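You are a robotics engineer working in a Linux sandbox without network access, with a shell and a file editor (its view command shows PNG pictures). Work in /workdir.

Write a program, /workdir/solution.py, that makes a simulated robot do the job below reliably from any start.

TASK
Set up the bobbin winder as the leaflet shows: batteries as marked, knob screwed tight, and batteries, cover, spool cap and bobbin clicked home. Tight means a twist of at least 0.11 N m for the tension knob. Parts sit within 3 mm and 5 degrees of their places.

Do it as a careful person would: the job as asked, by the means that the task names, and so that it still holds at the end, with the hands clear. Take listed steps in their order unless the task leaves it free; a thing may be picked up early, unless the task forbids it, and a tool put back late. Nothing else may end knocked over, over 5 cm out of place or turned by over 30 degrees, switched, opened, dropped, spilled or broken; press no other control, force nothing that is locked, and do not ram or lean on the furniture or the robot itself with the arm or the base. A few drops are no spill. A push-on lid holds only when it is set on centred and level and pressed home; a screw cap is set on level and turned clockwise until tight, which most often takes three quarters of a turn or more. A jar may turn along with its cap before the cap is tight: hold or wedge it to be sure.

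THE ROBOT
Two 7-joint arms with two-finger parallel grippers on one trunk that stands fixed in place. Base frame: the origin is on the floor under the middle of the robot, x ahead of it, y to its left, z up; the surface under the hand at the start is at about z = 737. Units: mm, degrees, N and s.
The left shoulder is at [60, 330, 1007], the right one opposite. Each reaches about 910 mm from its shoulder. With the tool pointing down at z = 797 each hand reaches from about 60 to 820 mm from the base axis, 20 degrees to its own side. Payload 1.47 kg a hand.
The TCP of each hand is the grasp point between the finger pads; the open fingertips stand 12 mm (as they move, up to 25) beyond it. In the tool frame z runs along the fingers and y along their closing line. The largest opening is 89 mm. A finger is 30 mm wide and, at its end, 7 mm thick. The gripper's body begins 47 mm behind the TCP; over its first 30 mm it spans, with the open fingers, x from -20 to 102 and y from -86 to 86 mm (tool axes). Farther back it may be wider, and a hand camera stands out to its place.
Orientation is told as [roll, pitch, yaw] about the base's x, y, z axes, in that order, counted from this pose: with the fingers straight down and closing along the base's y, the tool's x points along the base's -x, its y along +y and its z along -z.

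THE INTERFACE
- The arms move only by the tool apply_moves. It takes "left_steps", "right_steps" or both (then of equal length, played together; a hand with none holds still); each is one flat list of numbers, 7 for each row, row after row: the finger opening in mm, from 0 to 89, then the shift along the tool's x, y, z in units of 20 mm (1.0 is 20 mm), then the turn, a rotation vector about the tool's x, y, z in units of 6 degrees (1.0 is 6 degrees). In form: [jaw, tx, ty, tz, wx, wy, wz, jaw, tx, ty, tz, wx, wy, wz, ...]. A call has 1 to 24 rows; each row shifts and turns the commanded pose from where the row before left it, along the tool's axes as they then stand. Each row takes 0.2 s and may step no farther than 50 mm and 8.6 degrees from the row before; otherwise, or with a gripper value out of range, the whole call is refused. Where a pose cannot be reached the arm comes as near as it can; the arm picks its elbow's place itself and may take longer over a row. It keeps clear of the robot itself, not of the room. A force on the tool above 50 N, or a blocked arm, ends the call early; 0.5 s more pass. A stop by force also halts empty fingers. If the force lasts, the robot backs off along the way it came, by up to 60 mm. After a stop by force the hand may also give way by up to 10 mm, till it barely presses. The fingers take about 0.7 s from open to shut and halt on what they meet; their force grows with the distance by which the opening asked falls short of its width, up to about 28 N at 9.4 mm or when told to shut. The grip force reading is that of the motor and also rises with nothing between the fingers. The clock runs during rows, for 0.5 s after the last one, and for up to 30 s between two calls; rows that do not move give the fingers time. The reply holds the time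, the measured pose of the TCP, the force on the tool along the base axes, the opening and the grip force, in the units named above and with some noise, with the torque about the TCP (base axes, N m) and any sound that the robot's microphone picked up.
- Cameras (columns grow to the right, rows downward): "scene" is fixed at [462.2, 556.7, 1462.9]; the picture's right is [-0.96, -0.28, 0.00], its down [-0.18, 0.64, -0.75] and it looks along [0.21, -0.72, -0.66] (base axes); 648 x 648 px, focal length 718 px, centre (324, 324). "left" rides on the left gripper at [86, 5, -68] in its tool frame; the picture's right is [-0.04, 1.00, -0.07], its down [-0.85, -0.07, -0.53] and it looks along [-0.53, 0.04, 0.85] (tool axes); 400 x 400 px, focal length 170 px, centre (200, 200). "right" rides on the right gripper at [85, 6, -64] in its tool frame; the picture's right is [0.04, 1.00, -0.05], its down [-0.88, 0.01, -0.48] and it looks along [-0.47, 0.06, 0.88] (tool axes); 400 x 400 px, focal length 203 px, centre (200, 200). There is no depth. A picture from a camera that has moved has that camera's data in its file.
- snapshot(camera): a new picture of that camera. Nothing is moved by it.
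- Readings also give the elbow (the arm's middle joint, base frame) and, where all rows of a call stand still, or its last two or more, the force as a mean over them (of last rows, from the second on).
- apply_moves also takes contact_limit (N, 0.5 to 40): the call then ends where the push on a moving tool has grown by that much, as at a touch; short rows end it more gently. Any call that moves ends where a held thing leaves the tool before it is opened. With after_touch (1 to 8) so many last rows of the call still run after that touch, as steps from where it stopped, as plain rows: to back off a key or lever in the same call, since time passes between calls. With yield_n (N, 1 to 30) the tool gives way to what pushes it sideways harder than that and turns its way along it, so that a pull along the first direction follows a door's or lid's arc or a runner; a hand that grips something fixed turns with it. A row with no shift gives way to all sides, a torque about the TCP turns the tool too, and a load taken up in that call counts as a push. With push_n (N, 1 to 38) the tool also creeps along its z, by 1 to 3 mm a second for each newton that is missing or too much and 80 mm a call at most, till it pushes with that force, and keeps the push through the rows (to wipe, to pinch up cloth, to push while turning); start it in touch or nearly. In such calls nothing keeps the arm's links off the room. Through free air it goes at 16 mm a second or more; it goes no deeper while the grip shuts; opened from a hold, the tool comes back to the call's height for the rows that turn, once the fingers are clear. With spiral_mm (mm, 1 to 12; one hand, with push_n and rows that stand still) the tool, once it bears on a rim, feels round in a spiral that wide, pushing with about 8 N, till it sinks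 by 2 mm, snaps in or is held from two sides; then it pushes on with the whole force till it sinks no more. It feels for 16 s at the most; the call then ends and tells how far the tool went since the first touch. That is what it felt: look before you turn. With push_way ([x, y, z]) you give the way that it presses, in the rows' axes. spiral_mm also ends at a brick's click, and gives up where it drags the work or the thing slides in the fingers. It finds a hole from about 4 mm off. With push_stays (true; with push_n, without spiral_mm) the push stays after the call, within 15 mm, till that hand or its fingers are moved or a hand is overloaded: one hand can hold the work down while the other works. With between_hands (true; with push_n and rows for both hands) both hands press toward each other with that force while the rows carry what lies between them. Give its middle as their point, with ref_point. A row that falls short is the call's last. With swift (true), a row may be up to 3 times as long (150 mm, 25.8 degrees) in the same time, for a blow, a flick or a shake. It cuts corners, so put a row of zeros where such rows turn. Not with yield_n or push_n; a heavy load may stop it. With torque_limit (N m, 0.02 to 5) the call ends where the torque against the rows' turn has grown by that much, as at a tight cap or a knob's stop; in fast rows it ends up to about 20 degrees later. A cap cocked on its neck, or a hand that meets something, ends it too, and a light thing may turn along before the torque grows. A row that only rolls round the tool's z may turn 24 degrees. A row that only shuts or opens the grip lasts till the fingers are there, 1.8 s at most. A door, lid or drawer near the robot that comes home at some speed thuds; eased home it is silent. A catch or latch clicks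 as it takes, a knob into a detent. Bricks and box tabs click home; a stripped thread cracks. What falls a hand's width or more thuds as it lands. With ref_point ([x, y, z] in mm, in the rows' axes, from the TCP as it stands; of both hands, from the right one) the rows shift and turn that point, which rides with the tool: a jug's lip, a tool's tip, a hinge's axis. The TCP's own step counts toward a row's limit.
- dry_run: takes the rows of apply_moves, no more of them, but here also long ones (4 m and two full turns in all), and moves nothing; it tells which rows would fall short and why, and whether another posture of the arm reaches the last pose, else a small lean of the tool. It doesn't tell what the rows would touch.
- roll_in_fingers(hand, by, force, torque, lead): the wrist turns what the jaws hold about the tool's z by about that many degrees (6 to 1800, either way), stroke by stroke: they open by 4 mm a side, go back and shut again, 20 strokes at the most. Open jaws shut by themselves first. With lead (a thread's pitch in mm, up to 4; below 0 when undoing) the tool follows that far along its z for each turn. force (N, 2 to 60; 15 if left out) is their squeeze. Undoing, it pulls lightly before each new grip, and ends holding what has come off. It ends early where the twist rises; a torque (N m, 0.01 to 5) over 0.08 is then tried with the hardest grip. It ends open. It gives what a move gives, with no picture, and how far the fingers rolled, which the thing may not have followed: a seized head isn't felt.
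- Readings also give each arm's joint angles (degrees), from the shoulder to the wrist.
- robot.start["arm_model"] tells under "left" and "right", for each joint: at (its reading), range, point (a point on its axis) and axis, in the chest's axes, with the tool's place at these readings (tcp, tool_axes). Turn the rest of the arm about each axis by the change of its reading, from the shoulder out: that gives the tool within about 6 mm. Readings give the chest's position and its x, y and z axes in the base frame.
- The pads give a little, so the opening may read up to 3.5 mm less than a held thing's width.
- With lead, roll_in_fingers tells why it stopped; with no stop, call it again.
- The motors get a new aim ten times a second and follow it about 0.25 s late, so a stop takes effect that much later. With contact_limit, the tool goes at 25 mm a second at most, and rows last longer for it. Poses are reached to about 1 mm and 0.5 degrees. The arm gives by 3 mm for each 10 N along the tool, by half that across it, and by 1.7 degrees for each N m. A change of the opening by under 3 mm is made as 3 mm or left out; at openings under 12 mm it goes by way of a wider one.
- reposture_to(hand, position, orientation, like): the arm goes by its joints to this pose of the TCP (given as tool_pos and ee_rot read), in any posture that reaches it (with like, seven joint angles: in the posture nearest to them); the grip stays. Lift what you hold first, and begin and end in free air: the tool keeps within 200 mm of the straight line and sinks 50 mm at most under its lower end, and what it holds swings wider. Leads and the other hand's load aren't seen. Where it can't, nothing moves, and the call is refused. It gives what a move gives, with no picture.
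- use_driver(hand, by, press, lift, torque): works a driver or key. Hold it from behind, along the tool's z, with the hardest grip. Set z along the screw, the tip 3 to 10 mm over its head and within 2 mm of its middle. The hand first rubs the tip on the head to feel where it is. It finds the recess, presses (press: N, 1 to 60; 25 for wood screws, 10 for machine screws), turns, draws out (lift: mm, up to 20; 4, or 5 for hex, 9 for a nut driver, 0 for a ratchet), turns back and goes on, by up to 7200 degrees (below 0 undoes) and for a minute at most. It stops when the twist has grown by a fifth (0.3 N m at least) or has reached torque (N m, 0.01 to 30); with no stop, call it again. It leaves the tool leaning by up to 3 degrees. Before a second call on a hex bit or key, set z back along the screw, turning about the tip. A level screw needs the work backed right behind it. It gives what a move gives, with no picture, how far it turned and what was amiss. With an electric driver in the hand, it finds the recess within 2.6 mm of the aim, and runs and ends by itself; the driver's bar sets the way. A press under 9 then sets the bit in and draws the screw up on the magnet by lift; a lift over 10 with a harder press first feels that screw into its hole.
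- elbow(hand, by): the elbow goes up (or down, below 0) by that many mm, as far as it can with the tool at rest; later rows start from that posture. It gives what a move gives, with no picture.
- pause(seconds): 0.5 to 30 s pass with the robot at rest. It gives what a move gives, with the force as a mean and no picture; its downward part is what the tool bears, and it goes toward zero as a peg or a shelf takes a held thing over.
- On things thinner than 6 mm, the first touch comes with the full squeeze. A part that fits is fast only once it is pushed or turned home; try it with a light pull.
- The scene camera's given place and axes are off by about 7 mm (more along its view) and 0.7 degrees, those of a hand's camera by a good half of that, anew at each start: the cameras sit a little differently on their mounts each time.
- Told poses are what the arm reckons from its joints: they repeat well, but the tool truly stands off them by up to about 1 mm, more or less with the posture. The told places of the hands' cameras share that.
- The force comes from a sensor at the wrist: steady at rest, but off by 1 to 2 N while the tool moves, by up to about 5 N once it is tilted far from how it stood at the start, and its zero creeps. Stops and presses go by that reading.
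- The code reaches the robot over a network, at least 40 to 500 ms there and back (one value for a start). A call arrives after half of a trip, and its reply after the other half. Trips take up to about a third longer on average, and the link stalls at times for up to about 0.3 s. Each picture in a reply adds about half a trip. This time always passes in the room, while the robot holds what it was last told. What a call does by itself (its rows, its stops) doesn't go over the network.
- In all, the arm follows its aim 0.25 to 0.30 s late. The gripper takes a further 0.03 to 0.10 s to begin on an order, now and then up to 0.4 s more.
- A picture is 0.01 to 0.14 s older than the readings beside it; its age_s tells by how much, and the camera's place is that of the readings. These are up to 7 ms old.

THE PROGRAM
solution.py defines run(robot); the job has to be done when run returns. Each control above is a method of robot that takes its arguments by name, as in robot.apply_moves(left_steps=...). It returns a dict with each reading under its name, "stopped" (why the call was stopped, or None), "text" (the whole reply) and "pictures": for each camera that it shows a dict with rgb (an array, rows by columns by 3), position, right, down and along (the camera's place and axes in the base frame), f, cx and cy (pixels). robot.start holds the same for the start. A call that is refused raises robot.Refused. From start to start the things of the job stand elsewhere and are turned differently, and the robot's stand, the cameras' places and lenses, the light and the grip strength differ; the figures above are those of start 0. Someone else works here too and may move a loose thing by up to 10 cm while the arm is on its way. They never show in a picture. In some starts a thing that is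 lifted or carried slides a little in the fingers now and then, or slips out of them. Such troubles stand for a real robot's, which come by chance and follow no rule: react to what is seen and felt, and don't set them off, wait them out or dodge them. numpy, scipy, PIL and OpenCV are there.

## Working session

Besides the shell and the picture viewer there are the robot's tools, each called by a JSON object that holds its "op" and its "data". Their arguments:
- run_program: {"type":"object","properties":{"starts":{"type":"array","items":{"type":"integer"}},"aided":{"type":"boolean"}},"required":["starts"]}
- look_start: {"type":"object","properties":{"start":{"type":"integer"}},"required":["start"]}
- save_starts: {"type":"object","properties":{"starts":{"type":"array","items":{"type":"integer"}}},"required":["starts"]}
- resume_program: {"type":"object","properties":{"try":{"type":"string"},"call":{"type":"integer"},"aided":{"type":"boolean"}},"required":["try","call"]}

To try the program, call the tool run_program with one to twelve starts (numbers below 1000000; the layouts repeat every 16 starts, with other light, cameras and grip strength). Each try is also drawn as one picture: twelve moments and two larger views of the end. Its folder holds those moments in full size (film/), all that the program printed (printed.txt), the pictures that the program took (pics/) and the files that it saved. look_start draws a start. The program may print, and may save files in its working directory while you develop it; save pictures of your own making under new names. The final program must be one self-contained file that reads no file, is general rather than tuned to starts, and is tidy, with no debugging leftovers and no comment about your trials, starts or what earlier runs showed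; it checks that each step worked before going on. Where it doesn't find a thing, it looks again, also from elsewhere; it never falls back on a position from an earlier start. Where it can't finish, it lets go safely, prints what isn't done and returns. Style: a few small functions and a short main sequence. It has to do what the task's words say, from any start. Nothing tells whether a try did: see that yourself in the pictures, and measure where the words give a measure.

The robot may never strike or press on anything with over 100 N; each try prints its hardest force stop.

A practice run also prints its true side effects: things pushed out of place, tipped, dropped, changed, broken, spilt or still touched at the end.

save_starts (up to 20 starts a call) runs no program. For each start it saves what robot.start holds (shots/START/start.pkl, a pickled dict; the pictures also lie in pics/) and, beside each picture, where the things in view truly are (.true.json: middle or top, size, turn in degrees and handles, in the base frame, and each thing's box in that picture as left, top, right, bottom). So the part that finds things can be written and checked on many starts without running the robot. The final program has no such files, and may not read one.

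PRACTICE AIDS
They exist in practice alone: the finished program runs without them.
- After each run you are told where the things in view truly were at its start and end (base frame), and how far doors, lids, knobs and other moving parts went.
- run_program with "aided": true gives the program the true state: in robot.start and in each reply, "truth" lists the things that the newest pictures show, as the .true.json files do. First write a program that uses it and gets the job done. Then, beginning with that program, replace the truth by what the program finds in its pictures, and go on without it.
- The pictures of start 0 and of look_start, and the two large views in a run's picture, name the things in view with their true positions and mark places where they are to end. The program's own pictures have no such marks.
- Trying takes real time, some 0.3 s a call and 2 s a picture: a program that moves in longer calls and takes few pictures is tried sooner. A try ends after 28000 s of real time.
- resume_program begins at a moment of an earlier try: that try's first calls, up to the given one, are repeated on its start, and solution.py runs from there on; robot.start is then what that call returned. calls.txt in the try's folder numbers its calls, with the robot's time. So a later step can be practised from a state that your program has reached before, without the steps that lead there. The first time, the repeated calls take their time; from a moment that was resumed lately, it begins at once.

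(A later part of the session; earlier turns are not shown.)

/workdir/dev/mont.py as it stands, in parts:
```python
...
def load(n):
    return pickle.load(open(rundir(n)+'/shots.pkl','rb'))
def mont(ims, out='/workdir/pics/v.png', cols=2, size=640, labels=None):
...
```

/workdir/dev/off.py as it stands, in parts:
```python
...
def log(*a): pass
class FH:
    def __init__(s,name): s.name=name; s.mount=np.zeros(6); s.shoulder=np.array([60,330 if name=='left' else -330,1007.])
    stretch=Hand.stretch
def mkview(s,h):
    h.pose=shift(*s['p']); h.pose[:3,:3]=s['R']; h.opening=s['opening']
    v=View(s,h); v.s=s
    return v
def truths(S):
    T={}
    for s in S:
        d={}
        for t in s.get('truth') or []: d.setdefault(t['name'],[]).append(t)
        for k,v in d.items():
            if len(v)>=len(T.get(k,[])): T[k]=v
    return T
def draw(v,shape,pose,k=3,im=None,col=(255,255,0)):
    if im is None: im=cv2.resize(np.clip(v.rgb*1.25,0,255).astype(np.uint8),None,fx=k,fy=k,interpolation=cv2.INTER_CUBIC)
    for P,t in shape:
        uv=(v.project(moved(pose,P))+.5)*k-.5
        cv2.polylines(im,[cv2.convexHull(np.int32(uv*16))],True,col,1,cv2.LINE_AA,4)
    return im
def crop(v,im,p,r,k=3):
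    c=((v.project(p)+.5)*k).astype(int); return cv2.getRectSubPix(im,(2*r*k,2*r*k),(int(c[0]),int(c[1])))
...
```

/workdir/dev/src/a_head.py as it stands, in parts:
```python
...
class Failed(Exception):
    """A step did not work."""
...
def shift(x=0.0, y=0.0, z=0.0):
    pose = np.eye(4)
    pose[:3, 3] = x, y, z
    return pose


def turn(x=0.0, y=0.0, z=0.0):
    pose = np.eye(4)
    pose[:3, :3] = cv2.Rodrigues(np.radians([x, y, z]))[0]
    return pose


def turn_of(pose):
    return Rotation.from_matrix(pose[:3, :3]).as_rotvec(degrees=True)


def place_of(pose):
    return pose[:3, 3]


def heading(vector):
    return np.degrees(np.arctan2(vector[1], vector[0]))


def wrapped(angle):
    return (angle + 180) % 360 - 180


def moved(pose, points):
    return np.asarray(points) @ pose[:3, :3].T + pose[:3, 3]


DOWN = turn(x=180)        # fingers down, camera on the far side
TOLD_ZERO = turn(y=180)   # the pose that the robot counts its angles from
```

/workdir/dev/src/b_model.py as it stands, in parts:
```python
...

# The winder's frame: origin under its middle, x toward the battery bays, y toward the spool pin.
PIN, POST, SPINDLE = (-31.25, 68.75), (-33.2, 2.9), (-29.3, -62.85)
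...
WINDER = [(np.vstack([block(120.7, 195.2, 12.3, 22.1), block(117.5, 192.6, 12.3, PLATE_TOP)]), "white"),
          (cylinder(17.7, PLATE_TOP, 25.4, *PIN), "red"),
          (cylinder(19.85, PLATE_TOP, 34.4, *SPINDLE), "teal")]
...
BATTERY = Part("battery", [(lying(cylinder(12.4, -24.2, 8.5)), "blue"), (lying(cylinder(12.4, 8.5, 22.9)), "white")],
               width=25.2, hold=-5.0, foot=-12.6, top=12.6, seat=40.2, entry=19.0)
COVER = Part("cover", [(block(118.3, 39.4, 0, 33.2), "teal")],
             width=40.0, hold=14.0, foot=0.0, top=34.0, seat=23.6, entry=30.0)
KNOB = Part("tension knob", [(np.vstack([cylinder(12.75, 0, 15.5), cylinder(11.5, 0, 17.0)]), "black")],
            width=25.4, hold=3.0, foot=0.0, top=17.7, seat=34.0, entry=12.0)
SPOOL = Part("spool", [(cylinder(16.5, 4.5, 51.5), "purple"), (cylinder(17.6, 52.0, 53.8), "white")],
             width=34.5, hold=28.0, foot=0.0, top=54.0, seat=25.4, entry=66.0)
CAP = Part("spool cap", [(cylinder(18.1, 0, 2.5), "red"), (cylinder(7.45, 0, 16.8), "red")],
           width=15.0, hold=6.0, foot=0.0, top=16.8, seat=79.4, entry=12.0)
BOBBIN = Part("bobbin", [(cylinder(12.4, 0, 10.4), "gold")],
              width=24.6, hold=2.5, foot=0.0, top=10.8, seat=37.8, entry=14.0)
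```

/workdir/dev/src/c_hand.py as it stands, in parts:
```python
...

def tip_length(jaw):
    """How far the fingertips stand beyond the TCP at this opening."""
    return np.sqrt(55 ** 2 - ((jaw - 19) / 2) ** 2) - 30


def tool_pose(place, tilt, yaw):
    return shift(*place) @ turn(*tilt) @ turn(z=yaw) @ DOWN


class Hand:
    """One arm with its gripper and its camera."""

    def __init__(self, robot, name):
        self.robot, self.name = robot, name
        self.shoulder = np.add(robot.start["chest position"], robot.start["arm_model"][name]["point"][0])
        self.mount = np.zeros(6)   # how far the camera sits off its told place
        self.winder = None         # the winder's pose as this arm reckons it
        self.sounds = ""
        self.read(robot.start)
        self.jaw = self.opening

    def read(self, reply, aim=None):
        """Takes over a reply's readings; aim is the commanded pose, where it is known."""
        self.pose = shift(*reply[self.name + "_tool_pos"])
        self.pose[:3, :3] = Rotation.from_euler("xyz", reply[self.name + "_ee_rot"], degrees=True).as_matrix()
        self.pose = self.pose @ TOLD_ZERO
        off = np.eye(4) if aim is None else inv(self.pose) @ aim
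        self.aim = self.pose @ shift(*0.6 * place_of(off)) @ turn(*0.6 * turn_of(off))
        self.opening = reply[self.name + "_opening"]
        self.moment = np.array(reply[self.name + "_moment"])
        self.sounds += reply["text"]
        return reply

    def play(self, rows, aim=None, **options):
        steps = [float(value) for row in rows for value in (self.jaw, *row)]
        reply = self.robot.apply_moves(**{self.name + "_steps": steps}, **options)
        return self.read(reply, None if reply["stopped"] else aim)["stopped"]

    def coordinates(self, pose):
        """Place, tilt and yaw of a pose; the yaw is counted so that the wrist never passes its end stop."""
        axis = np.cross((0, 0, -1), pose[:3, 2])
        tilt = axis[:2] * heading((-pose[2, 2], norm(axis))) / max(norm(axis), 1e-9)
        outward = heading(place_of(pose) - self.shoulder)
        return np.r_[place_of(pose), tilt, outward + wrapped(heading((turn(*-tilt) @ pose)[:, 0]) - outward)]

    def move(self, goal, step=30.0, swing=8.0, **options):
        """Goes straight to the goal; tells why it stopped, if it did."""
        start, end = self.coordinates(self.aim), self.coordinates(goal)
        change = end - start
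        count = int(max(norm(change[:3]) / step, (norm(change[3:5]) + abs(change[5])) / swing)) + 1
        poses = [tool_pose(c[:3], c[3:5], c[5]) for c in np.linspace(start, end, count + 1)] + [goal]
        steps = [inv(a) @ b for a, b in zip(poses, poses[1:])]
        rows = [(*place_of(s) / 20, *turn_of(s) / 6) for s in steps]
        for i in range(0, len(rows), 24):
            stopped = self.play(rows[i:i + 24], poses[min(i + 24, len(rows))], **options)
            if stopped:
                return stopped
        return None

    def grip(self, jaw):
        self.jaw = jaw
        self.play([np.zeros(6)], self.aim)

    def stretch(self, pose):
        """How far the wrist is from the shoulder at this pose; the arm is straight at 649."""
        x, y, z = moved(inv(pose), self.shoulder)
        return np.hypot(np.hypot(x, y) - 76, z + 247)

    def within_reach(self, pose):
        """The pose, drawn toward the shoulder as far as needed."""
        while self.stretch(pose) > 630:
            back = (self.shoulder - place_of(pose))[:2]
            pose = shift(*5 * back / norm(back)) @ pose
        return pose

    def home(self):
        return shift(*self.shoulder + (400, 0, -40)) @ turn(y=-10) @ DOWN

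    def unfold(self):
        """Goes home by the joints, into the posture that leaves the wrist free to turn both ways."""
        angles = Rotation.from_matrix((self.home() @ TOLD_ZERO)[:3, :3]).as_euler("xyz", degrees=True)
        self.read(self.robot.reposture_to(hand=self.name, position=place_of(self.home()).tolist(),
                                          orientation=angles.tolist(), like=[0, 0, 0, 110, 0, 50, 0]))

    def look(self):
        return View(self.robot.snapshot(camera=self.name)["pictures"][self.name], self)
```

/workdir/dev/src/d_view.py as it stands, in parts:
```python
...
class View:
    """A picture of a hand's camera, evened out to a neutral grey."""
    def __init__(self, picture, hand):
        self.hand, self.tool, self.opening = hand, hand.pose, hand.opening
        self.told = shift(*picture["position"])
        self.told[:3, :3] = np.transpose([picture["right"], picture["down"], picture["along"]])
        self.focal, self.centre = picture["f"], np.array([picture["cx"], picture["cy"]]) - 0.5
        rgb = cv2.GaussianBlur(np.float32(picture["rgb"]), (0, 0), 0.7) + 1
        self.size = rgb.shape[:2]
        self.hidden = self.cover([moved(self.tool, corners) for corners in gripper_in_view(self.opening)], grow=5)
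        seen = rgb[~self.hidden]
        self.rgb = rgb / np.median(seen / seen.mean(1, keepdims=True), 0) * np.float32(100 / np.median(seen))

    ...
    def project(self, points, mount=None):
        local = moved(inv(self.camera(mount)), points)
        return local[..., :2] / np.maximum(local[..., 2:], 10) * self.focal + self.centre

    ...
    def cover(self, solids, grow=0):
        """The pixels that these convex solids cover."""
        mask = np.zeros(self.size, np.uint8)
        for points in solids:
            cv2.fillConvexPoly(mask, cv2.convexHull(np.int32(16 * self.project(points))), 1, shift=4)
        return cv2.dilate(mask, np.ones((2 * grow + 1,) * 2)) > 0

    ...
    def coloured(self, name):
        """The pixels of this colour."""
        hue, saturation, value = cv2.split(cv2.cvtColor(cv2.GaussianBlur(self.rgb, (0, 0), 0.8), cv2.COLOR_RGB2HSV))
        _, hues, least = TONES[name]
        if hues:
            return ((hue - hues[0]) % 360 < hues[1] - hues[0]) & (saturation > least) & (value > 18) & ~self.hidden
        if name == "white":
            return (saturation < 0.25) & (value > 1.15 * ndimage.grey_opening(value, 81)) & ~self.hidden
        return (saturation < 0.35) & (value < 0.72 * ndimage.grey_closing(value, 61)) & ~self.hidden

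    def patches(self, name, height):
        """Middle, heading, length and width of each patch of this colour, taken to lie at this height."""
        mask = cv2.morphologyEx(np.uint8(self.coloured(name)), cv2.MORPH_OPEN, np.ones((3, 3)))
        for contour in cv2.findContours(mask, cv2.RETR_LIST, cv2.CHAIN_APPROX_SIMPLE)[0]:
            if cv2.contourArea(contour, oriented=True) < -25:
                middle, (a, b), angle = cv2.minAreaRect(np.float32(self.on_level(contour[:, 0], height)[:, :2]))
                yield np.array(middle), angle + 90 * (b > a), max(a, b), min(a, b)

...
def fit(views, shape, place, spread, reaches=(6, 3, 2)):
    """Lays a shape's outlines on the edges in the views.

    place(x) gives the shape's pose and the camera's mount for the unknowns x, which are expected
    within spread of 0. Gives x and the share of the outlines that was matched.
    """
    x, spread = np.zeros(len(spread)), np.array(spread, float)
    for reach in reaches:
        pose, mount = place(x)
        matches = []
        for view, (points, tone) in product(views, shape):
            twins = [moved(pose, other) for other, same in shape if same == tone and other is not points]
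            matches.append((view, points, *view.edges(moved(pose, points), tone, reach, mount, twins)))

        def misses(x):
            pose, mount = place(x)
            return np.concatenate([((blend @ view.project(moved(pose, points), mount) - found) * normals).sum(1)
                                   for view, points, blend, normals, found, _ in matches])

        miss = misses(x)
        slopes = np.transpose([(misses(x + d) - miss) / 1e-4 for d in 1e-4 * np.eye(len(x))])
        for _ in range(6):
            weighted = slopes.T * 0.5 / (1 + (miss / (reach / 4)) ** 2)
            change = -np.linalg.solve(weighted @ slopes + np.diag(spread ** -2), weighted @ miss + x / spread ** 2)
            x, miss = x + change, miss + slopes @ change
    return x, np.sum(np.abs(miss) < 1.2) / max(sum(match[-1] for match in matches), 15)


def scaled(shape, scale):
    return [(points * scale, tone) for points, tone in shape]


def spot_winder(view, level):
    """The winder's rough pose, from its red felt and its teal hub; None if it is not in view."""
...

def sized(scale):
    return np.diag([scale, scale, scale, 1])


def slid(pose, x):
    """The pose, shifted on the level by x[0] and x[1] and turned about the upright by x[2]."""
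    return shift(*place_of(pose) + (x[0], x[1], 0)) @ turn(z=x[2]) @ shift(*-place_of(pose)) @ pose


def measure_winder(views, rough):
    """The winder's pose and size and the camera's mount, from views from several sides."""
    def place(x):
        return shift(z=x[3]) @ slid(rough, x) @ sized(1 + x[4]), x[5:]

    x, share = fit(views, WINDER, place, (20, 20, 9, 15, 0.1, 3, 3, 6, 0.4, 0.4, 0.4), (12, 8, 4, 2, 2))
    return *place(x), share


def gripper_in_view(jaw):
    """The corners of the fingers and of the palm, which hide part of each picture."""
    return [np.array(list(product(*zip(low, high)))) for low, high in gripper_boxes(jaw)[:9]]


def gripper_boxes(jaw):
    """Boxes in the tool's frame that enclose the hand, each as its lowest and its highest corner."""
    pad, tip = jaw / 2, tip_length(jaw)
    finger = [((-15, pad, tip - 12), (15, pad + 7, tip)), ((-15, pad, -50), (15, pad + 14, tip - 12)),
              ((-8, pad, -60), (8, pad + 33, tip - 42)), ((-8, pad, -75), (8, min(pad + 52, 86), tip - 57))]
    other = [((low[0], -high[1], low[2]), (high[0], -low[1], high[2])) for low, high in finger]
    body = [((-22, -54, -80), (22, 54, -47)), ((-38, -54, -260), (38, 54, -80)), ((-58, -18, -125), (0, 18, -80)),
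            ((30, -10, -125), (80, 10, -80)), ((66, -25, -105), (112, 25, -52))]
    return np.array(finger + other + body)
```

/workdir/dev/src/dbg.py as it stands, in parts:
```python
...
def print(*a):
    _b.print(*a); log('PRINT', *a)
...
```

View /workdir/pics/v.png

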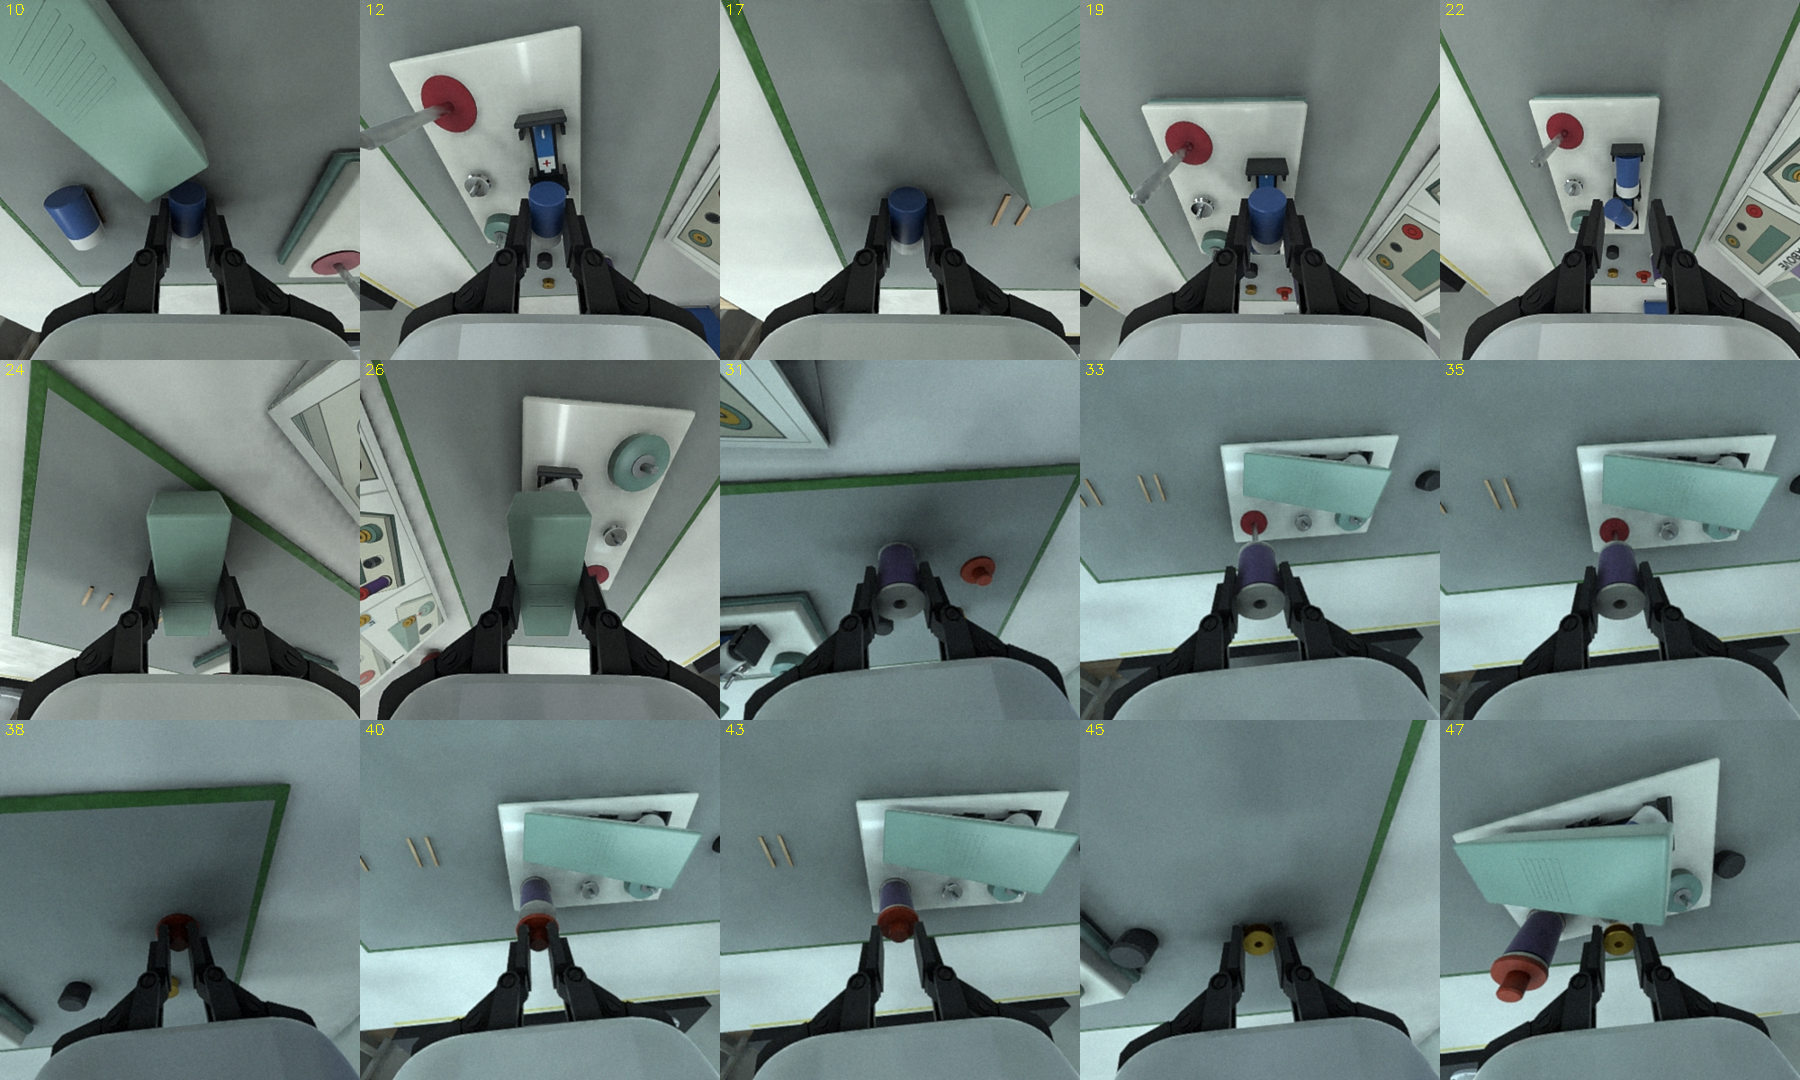

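```bash
cd /workdir
python3 - <<'EOF'
s=open('dev/src/c_hand.py').read()
s=s[:s.index("class Hand:")]+'''class Hand:
    """One arm with its gripper and its camera."""

    def __init__(self, robot, name):
        self.robot, self.name = robot, name
        self.shoulder = np.add(robot.start["chest position"], robot.start["arm_model"][name]["point"][0])
        self.mount = np.zeros(6)   # how far the camera sits off its told place
        self.level = TABLE_LEVEL   # the board's height, as this arm reckons it
        self.heard = ""
        self.read(robot.start)
        self.jaw, self.idle_force = self.opening, self.force

    def read(self, reply, aim=None):
        """Takes over a reply's readings; aim is the commanded pose, where it is known."""
        self.pose = shift(*reply[self.name + "_tool_pos"])
        self.pose[:3, :3] = Rotation.from_euler("xyz", reply[self.name + "_ee_rot"], degrees=True).as_matrix()
        self.aim = self.pose = self.pose @ TOLD_ZERO
        if aim is not None and self.is_at(aim):
            off = inv(self.pose) @ aim
            self.aim = self.pose @ shift(*0.6 * place_of(off)) @ turn(*0.6 * turn_of(off))
        self.opening = reply[self.name + "_opening"]
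        self.force, self.moment = np.array(reply[self.name + "_wrist_force"]), np.array(reply[self.name + "_moment"])
        self.heard += str(reply.get("heard", ""))
        return reply

    def is_at(self, pose):
        off = inv(self.pose) @ pose
        return norm(place_of(off)) < 1.7 and norm(turn_of(off)) < 1.0

    def play(self, rows, aim=None, **options):
        steps = [float(value) for row in rows for value in (self.jaw, *row)]
        reply = self.robot.apply_moves(**{self.name + "_steps": steps}, **options)
        return self.read(reply, aim)["stopped"]

    def coordinates(self, pose):
        """Place, tilt and yaw of a pose; the yaw is counted so that the wrist never passes its end stop."""
        axis = np.array([pose[1, 2], -pose[0, 2]])
        tilt = axis * heading((-pose[2, 2], norm(axis))) / max(norm(axis), 1e-9)
        outward = heading(place_of(pose) - self.shoulder)
        return np.r_[place_of(pose), tilt, outward + wrapped(heading((turn(*-tilt) @ pose)[:, 0]) - outward)]

    def line(self, start, end, step=30.0):
        """The poses on the straight way from start to end, one for each row."""
        start, end = self.coordinates(start), self.coordinates(end)
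        change = end - start
        count = int(max(norm(change[:3]) / step, (norm(change[3:5]) + abs(change[5])) / 8)) + 1
        return [tool_pose(c[:3], c[3:5], c[5]) for c in np.linspace(start, end, count + 1)[1:]]

    def move(self, stations, step=30.0, **options):
        """Goes through the stations; tells why it stopped, if it did."""
        poses = [self.aim]
        for station in [*stations, stations[-1]]:
            poses += self.line(poses[-1], station, step)
        steps = [inv(a) @ b for a, b in zip(poses, poses[1:])]
        rows = [(*place_of(s) / 20, *turn_of(s) / 6) for s in steps]
        for i in range(0, len(rows), 24):
            stopped = self.play(rows[i:i + 24], poses[min(i + 24, len(rows))], **options)
            if stopped:
                return stopped
        return None

    def go(self, *stations, step=30.0, **options):
        """Goes through free air and makes sure that it arrives."""
        for _ in range(4):
            stopped = self.move(stations, step, **options)
            if stopped:
                raise Failed(stopped)
            if self.is_at(stations[-1]):
                self.idle_force = self.force
                return
            stations = stations[-1:]
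        raise Failed(f"the {self.name} hand falls short of its pose")

    def touch(self, goal, force=3.0):
        """Goes slowly toward the goal; tells whether it met something on the way."""
        return bool(self.move([goal], step=3.0, contact_limit=force))

    def bear_down(self, force, lowest, click=False):
        """Presses straight down, giving way sideways, till the tool sinks no more or something clicks."""
        for _ in range(60):
            height, felt = self.pose[2, 3], self.force - self.idle_force
            self.nudge([*np.clip(0.12 * felt[:2], -1, 1), np.clip(0.3 * (felt[2] - force - 1.5), -2.5, 2.5)])
            borne = self.force[2] - self.idle_force[2] > force - 1 and height - self.pose[2, 3] < 0.3
            if borne or self.pose[2, 3] < lowest or (click and "snap" in self.heard):
                return

    def ease_off(self):
        """Takes the load off the tool."""
        for _ in range(8):
            felt = self.force - self.idle_force
            if norm(felt) < 2.5:
                return
            self.nudge(np.clip(felt * (0.1, 0.1, 0.25), -6, 6))

    def nudge(self, way):
        self.play([(*np.dot(way, self.pose[:3, :3]) / 20, 0, 0, 0), np.zeros(6), np.zeros(6)])

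    def grip(self, jaw):
        self.jaw = jaw
        self.play([np.zeros(6)], self.aim)

    def stretch(self, pose):
        """How far the wrist is from the shoulder at this pose; the arm is straight at 649."""
        x, y, z = moved(inv(pose), self.shoulder)
        return np.hypot(np.hypot(x, y) - 76, z + 247)

    def wrist_turn(self, pose):
        """About how far the last joint is from the middle of its range at this pose."""
        return abs(self.coordinates(pose)[5] - heading(moved(pose, (0, 0, -247)) - self.shoulder))

    def within_reach(self, pose):
        """The pose, drawn toward the shoulder as far as needed."""
        while self.stretch(pose) > 640:
            back = (self.shoulder - place_of(pose))[:2]
            pose = shift(*2 * back / norm(back)) @ pose
        return pose

    def aloft(self, pose):
        """The pose, raised till the whole hand is above all that stands on the board."""
        lowest = moved(pose, corners(gripper_boxes(19)))[..., 2].min()
        return self.within_reach(shift(z=max(0, self.level + CLEAR_HEIGHT - lowest)) @ pose)

    def travel(self, goal):
        """Goes up, across and down to the goal."""
        self.go(self.aloft(self.aim), self.aloft(goal), goal)

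    def home(self):
        return shift(*self.shoulder + (400, 0, -40)) @ turn(y=-10) @ DOWN

    def unfold(self):
        """Goes home by the joints, into the posture that leaves the wrist free to turn both ways."""
        angles = Rotation.from_matrix((self.home() @ TOLD_ZERO)[:3, :3]).as_euler("xyz", degrees=True)
        self.read(self.robot.reposture_to(hand=self.name, position=place_of(self.home()).tolist(),
                                          orientation=angles.tolist(), like=[0, 0, 0, 110, 0, 50, 0]))

    def look(self):
        return View(self.robot.snapshot(camera=self.name)["pictures"][self.name], self)

    def look_at(self, target, distance, lean=25, spin=0):
        """Takes a picture of the target from above, with the target clear of the fingers."""
        turned = turn(z=heading(target - self.shoulder)) @ turn(y=-lean) @ turn(z=spin) @ DOWN
        self.travel(self.aloft(shift(*target) @ turned @ shift(0.35 * distance - 86, 0, 68 - 0.94 * distance)))
        return self.look()

'''
s=s.replace('''def tip_length''','''TABLE_LEVEL = 745.0    # a first guess only; it is measured before anything is touched
CLEAR_HEIGHT = 125.0   # above the board


def tip_length''')
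s=s.replace('''def tool_pose''','''def gripper_boxes(jaw):
    """Boxes in the tool's frame that enclose the hand, each as its lowest and its highest corner."""
    pad, tip = jaw / 2, tip_length(jaw)
    finger = [((-15, pad, tip - 12), (15, pad + 7, tip)), ((-15, pad, -50), (15, pad + 14, tip - 12))]
    finger += [((-8, pad, -75), (8, min(pad + out, 86), tip - back)) for out, back in ((26, 43), (39, 52), (52, 61))]
    other = [((low[0], -high[1], low[2]), (high[0], -low[1], high[2])) for low, high in finger]
    palm = [((-22, -54, -80), (22, 54, -47))]
    wrist = [((-38, -54, -260), (38, 54, -80)), ((-58, -18, -125), (0, 18, -80))]
    camera = [((30, -10, -125), (80, 10, -80)), ((66, -25, -105), (112, 25, -52))]
    return np.array(finger + other + palm + wrist + camera)


def corners(boxes):
    return np.array([list(product(*zip(low, high))) for low, high in boxes])


def tool_pose''')
open('dev/src/c_hand.py','w').write(s)

s=open('dev/src/d_view.py').read()
s=s[:s.index("def scaled(")]
s=s.replace("self.cover([moved(self.tool, corners) for corners in gripper_in_view(self.opening)], grow=5)","self.cover(moved(self.tool, corners(gripper_boxes(hand.opening)[:-4])), grow=4)")
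s=s.replace("self.hand, self.tool, self.opening = hand, hand.pose, hand.opening","self.hand, self.tool, self.masks = hand, hand.pose, {}")
s=s.replace('''        """The pixels of this colour."""
''','''        """The pixels of this colour."""
        if name not in self.masks:
            self.masks[name] = self.classify(name) & ~self.hidden
        return self.masks[name]

    def classify(self, name):
''').replace("& (value > 18) & ~self.hidden","& (value > 18)").replace("81)) & ~self.hidden","81))").replace("61)) & ~self.hidden","61))")
s=s.replace('''            twins = [moved(pose, other) for other, same in shape if same == tone and other is not points]''','''            twins = [moved(pose, other) for other, same in shape if same == tone and other is not points]''')
s+='''def slid(pose, x):
    """The pose, shifted on the level by x[0] and x[1] and turned about the upright by x[2]."""
    return shift(*place_of(pose) + (x[0], x[1], 0)) @ turn(z=x[2]) @ shift(*-place_of(pose)) @ pose


def settle(view, shape, guess, spread=(6, 6, 8), reaches=(7, 4, 2)):
    """The pose on the level near the guess at which the shape fits the view, and how well it does."""
    x, share = fit([view], shape, lambda x: (slid(guess, x), None), spread, reaches)
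    return slid(guess, x), share


def likeness(view, shape, pose):
    """How well the colours in the view bear out the shape at this pose, up to 1."""
    solids = [moved(pose, points) for points, _ in shape]
    inside = view.cover(solids) & ~view.hidden
    around = view.cover(solids, grow=6) & ~view.cover(solids, grow=3) & ~view.hidden
    right = np.any([view.cover([solid]) & view.coloured(tone) for solid, (_, tone) in zip(solids, shape)], axis=0)
    return right.sum() / max(inside.sum(), 60) - (around & view.coloured(shape[0][1])).sum() / max(around.sum(), 1)


def spot_winder(view):
    """The winder's rough pose and size, from its red felt and its teal hub; None if it is not in view."""
    level, span = view.hand.level, np.subtract(SPINDLE, PIN)
    felts, hubs = ([middle for middle, _, length, width in view.patches(tone, level + 28) if width > 22 and length < 62]
                   for tone in ("red", "teal"))
    best, best_share = None, 0.6
    for felt, hub in product(felts, hubs):
        scale = norm(hub - felt) / norm(span)
        if 0.82 < scale < 1.2:
            yaw = heading(hub - felt) - heading(span)
            guess = shift(*felt, level) @ turn(z=yaw) @ sized(scale) @ inv(shift(*PIN))
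            x, share = fit([view], WINDER, lambda x: (slid(guess, x) @ sized(1 + x[3]), None), (9, 9, 9, 0.1))
            if share > best_share:
                best, best_share = slid(guess, x) @ sized(1 + x[3]), share
    return best


def measure_winder(views, rough, height_spread):
    """The winder's pose and size and the camera's mount, from views from several sides."""
    def place(x):
        return shift(z=x[3]) @ slid(rough, x) @ sized(1 + x[4]), x[5:]

    x, share = fit(views, WINDER, place, (20, 20, 9, height_spread, 0.1, 3, 3, 6, 0.4, 0.4, 0.4), (12, 8, 4, 2, 2))
    log('measure', place_of(place(x)[0]), heading(place(x)[0][:, 0]), norm(place(x)[0][:, 0]) * 200, x[5:], share)
    if share < 0.75:
        raise Failed("the views of the winder do not agree")
    return place(x)


def spot_parts(view, part, scale):
    """The poses of the parts of this kind that lie on the board in the view, the likeliest first."""
    shape, level, found = scaled(part.shape, scale), view.hand.level - part.foot * scale, []
    for points, tone in shape[:2 if part is SPOOL else 1]:
        middle, (long, wide, high) = points.mean(0), np.ptp(points, axis=0)
        for at, yaw, length, width in view.patches(tone, level + middle[2]):
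            if 0.6 * long < length < 1.3 * long + 1.5 * high and 0.5 * wide < width < 1.3 * wide + high:
                for flip in (0, 180) if part is BATTERY else (0,):
                    pose, share = settle(view, shape, shift(*at, level) @ turn(z=yaw + flip) @ shift(-middle[0]))
                    found.append((likeness(view, shape, pose) + share / 2, pose))
    poses = []
    for score, pose in sorted(found, key=lambda entry: -entry[0]):
        if score > 0.95 and all(norm(place_of(pose - other)) > 20 for other in poses):
            poses.append(pose)
    view.dbg = found
    return poses

'''
open('dev/src/d_view.py','w').write(s)
s=open('dev/src/a_head.py').read()
s=s.replace('''def turn_of''','''def sized(scale):
    return np.diag([scale, scale, scale, 1])


def turn_of''')
open('dev/src/a_head.py','w').write(s)
s=open('dev/src/b_model.py').read()
s=s.replace('''# The winder's frame''','''def scaled(shape, scale):
    return [(points * scale, tone) for points, tone in shape]


# The winder's frame''')
open('dev/src/b_model.py','w').write(s)
s=open('dev/off.py').read()
s=s.replace("s.mount=np.zeros(6);","s.mount=np.zeros(6); s.level=745;")
s+='''
NAMES={'battery':BATTERY,'battery cover':COVER,'tension knob':KNOB,'large thread spool':SPOOL,'spool cap':CAP,'large bobbin':BOBBIN}
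'''
open('dev/off.py','w').write(s)
EOF
cd dev; cat > det.py <<'EOF'
from off import *
CAL=pickle.load(open('CAL.pkl','rb'))
st={n:[] for n in NAMES}; fp={n:[] for n in NAMES}; bad=[]; lab=[]
t0=time.time(); nv=0
for (r,n),(w,m) in CAL.items():
    S=load(r); h=FH(n); h.mount=m; h.level=w[2,3]-.6; sc=norm(w[:,0])
    for i,s in enumerate(S):
        if s['cam']!=n or s['tag'] in('hand','calib'): continue
        v=mkview(s,h); nv+=1
        for name,part in NAMES.items():
            spot_parts(v,part,sc); F=v.dbg
            T=[t for t in s['truth'] if t['name']==name]
            for t in T:
                c=np.array(t['centre']); uv=v.project(c)
                if uv.min()<45 or uv[0]>355 or uv[1]>215: continue
                ok=[(a,norm(place_of(p)[:2]-c[:2]),p) for a,p in F if norm(place_of(p)[:2]-c[:2])<12]
                b=max(ok,key=lambda e:e[0]) if ok else (0,0,None)
                st[name].append(b[:2])
                if b[0]<1.05 or b[1]>3:
                    bad.append(crop(v,draw(v,scaled(part.shape,sc) if ok else [],b[2]),c,70)); lab.append(f'{r} {i} {name[-6:]} {b[0]:.2f} {b[1]:.1f}')
            for a,p in F:
                if a>.8 and all(norm(place_of(p)[:2]-t['centre'][:2])>20 for t in truths(S)[name]+T): fp[name].append((r,i,round(float(a),2),*[int(x) for x in moved(inv(w),place_of(p))[:2]]))
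print((time.time()-t0)/nv)
for n in NAMES:
    a=np.array(st[n]); print(n,len(a),np.percentile(a[:,0],[0,5,25,50]),np.percentile(a[:,1],[50,90,100]),len(fp[n]),sorted(fp[n],key=lambda e:-e[2])[:6])
print(len(bad))
if bad: mont(bad[:24],cols=6,size=260,labels=lab)
EOF
python3 det.py
```

```text
0.0944862867656507
battery 59 [1.08 1.23 1.32 1.35] [0.98 1.7  2.57] 15 [('7:0', 9, 1.21, 34, 200), ('7:12', 9, 1.14, 36, 261), ('7:0', 1, 1.13, 37, 203), ('7:0', 1, 1.11, 28, 269), ('7:5', 1, 1.11, 41, 188), ('7:5', 9, 1.1, 39, 188)]
battery cover 31 [1.07 1.22 1.33 1.39] [0.99 2.56 5.68] 2 [('7:6', 9, 0.94, 115, 201), ('7:10', 9, 0.86, 95, 247)]
tension knob 36 [1.31 1.33 1.36 1.38] [0.86 1.78 2.19] 78 [('7:2', 15, 1.35, -36, 24), ('7:12', 15, 1.16, -37, 24), ('6:9', 8, 1.13, 254, 219), ('7:5', 8, 1.05, 239, 218), ('6:9', 1, 1.03, 32, -66), ('7:4', 1, 1.03, 32, -58)]
large thread spool 40 [0. 0. 0. 0.] [ 0.    1.85 11.12] 2 [('6:9', 9, 0.82, -133, -295), ('7:4', 15, 0.8, 12, -238)]
spool cap 47 [1.15 1.32 1.38 1.42] [0.93 1.68 2.37] 42 [('7:0', 9, 1.37, -29, 77), ('7:0', 1, 1.35, -26, 60), ('7:8', 9, 1.34, -30, 82), ('6:9', 8, 1.32, -51, 49), ('7:3', 9, 1.31, -31, 84), ('7:6', 7, 1.31, -38, 38)]
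large bobbin 30 [1.18 1.21 1.38 1.46] [1.16 1.66 2.35] 0 []
39
```

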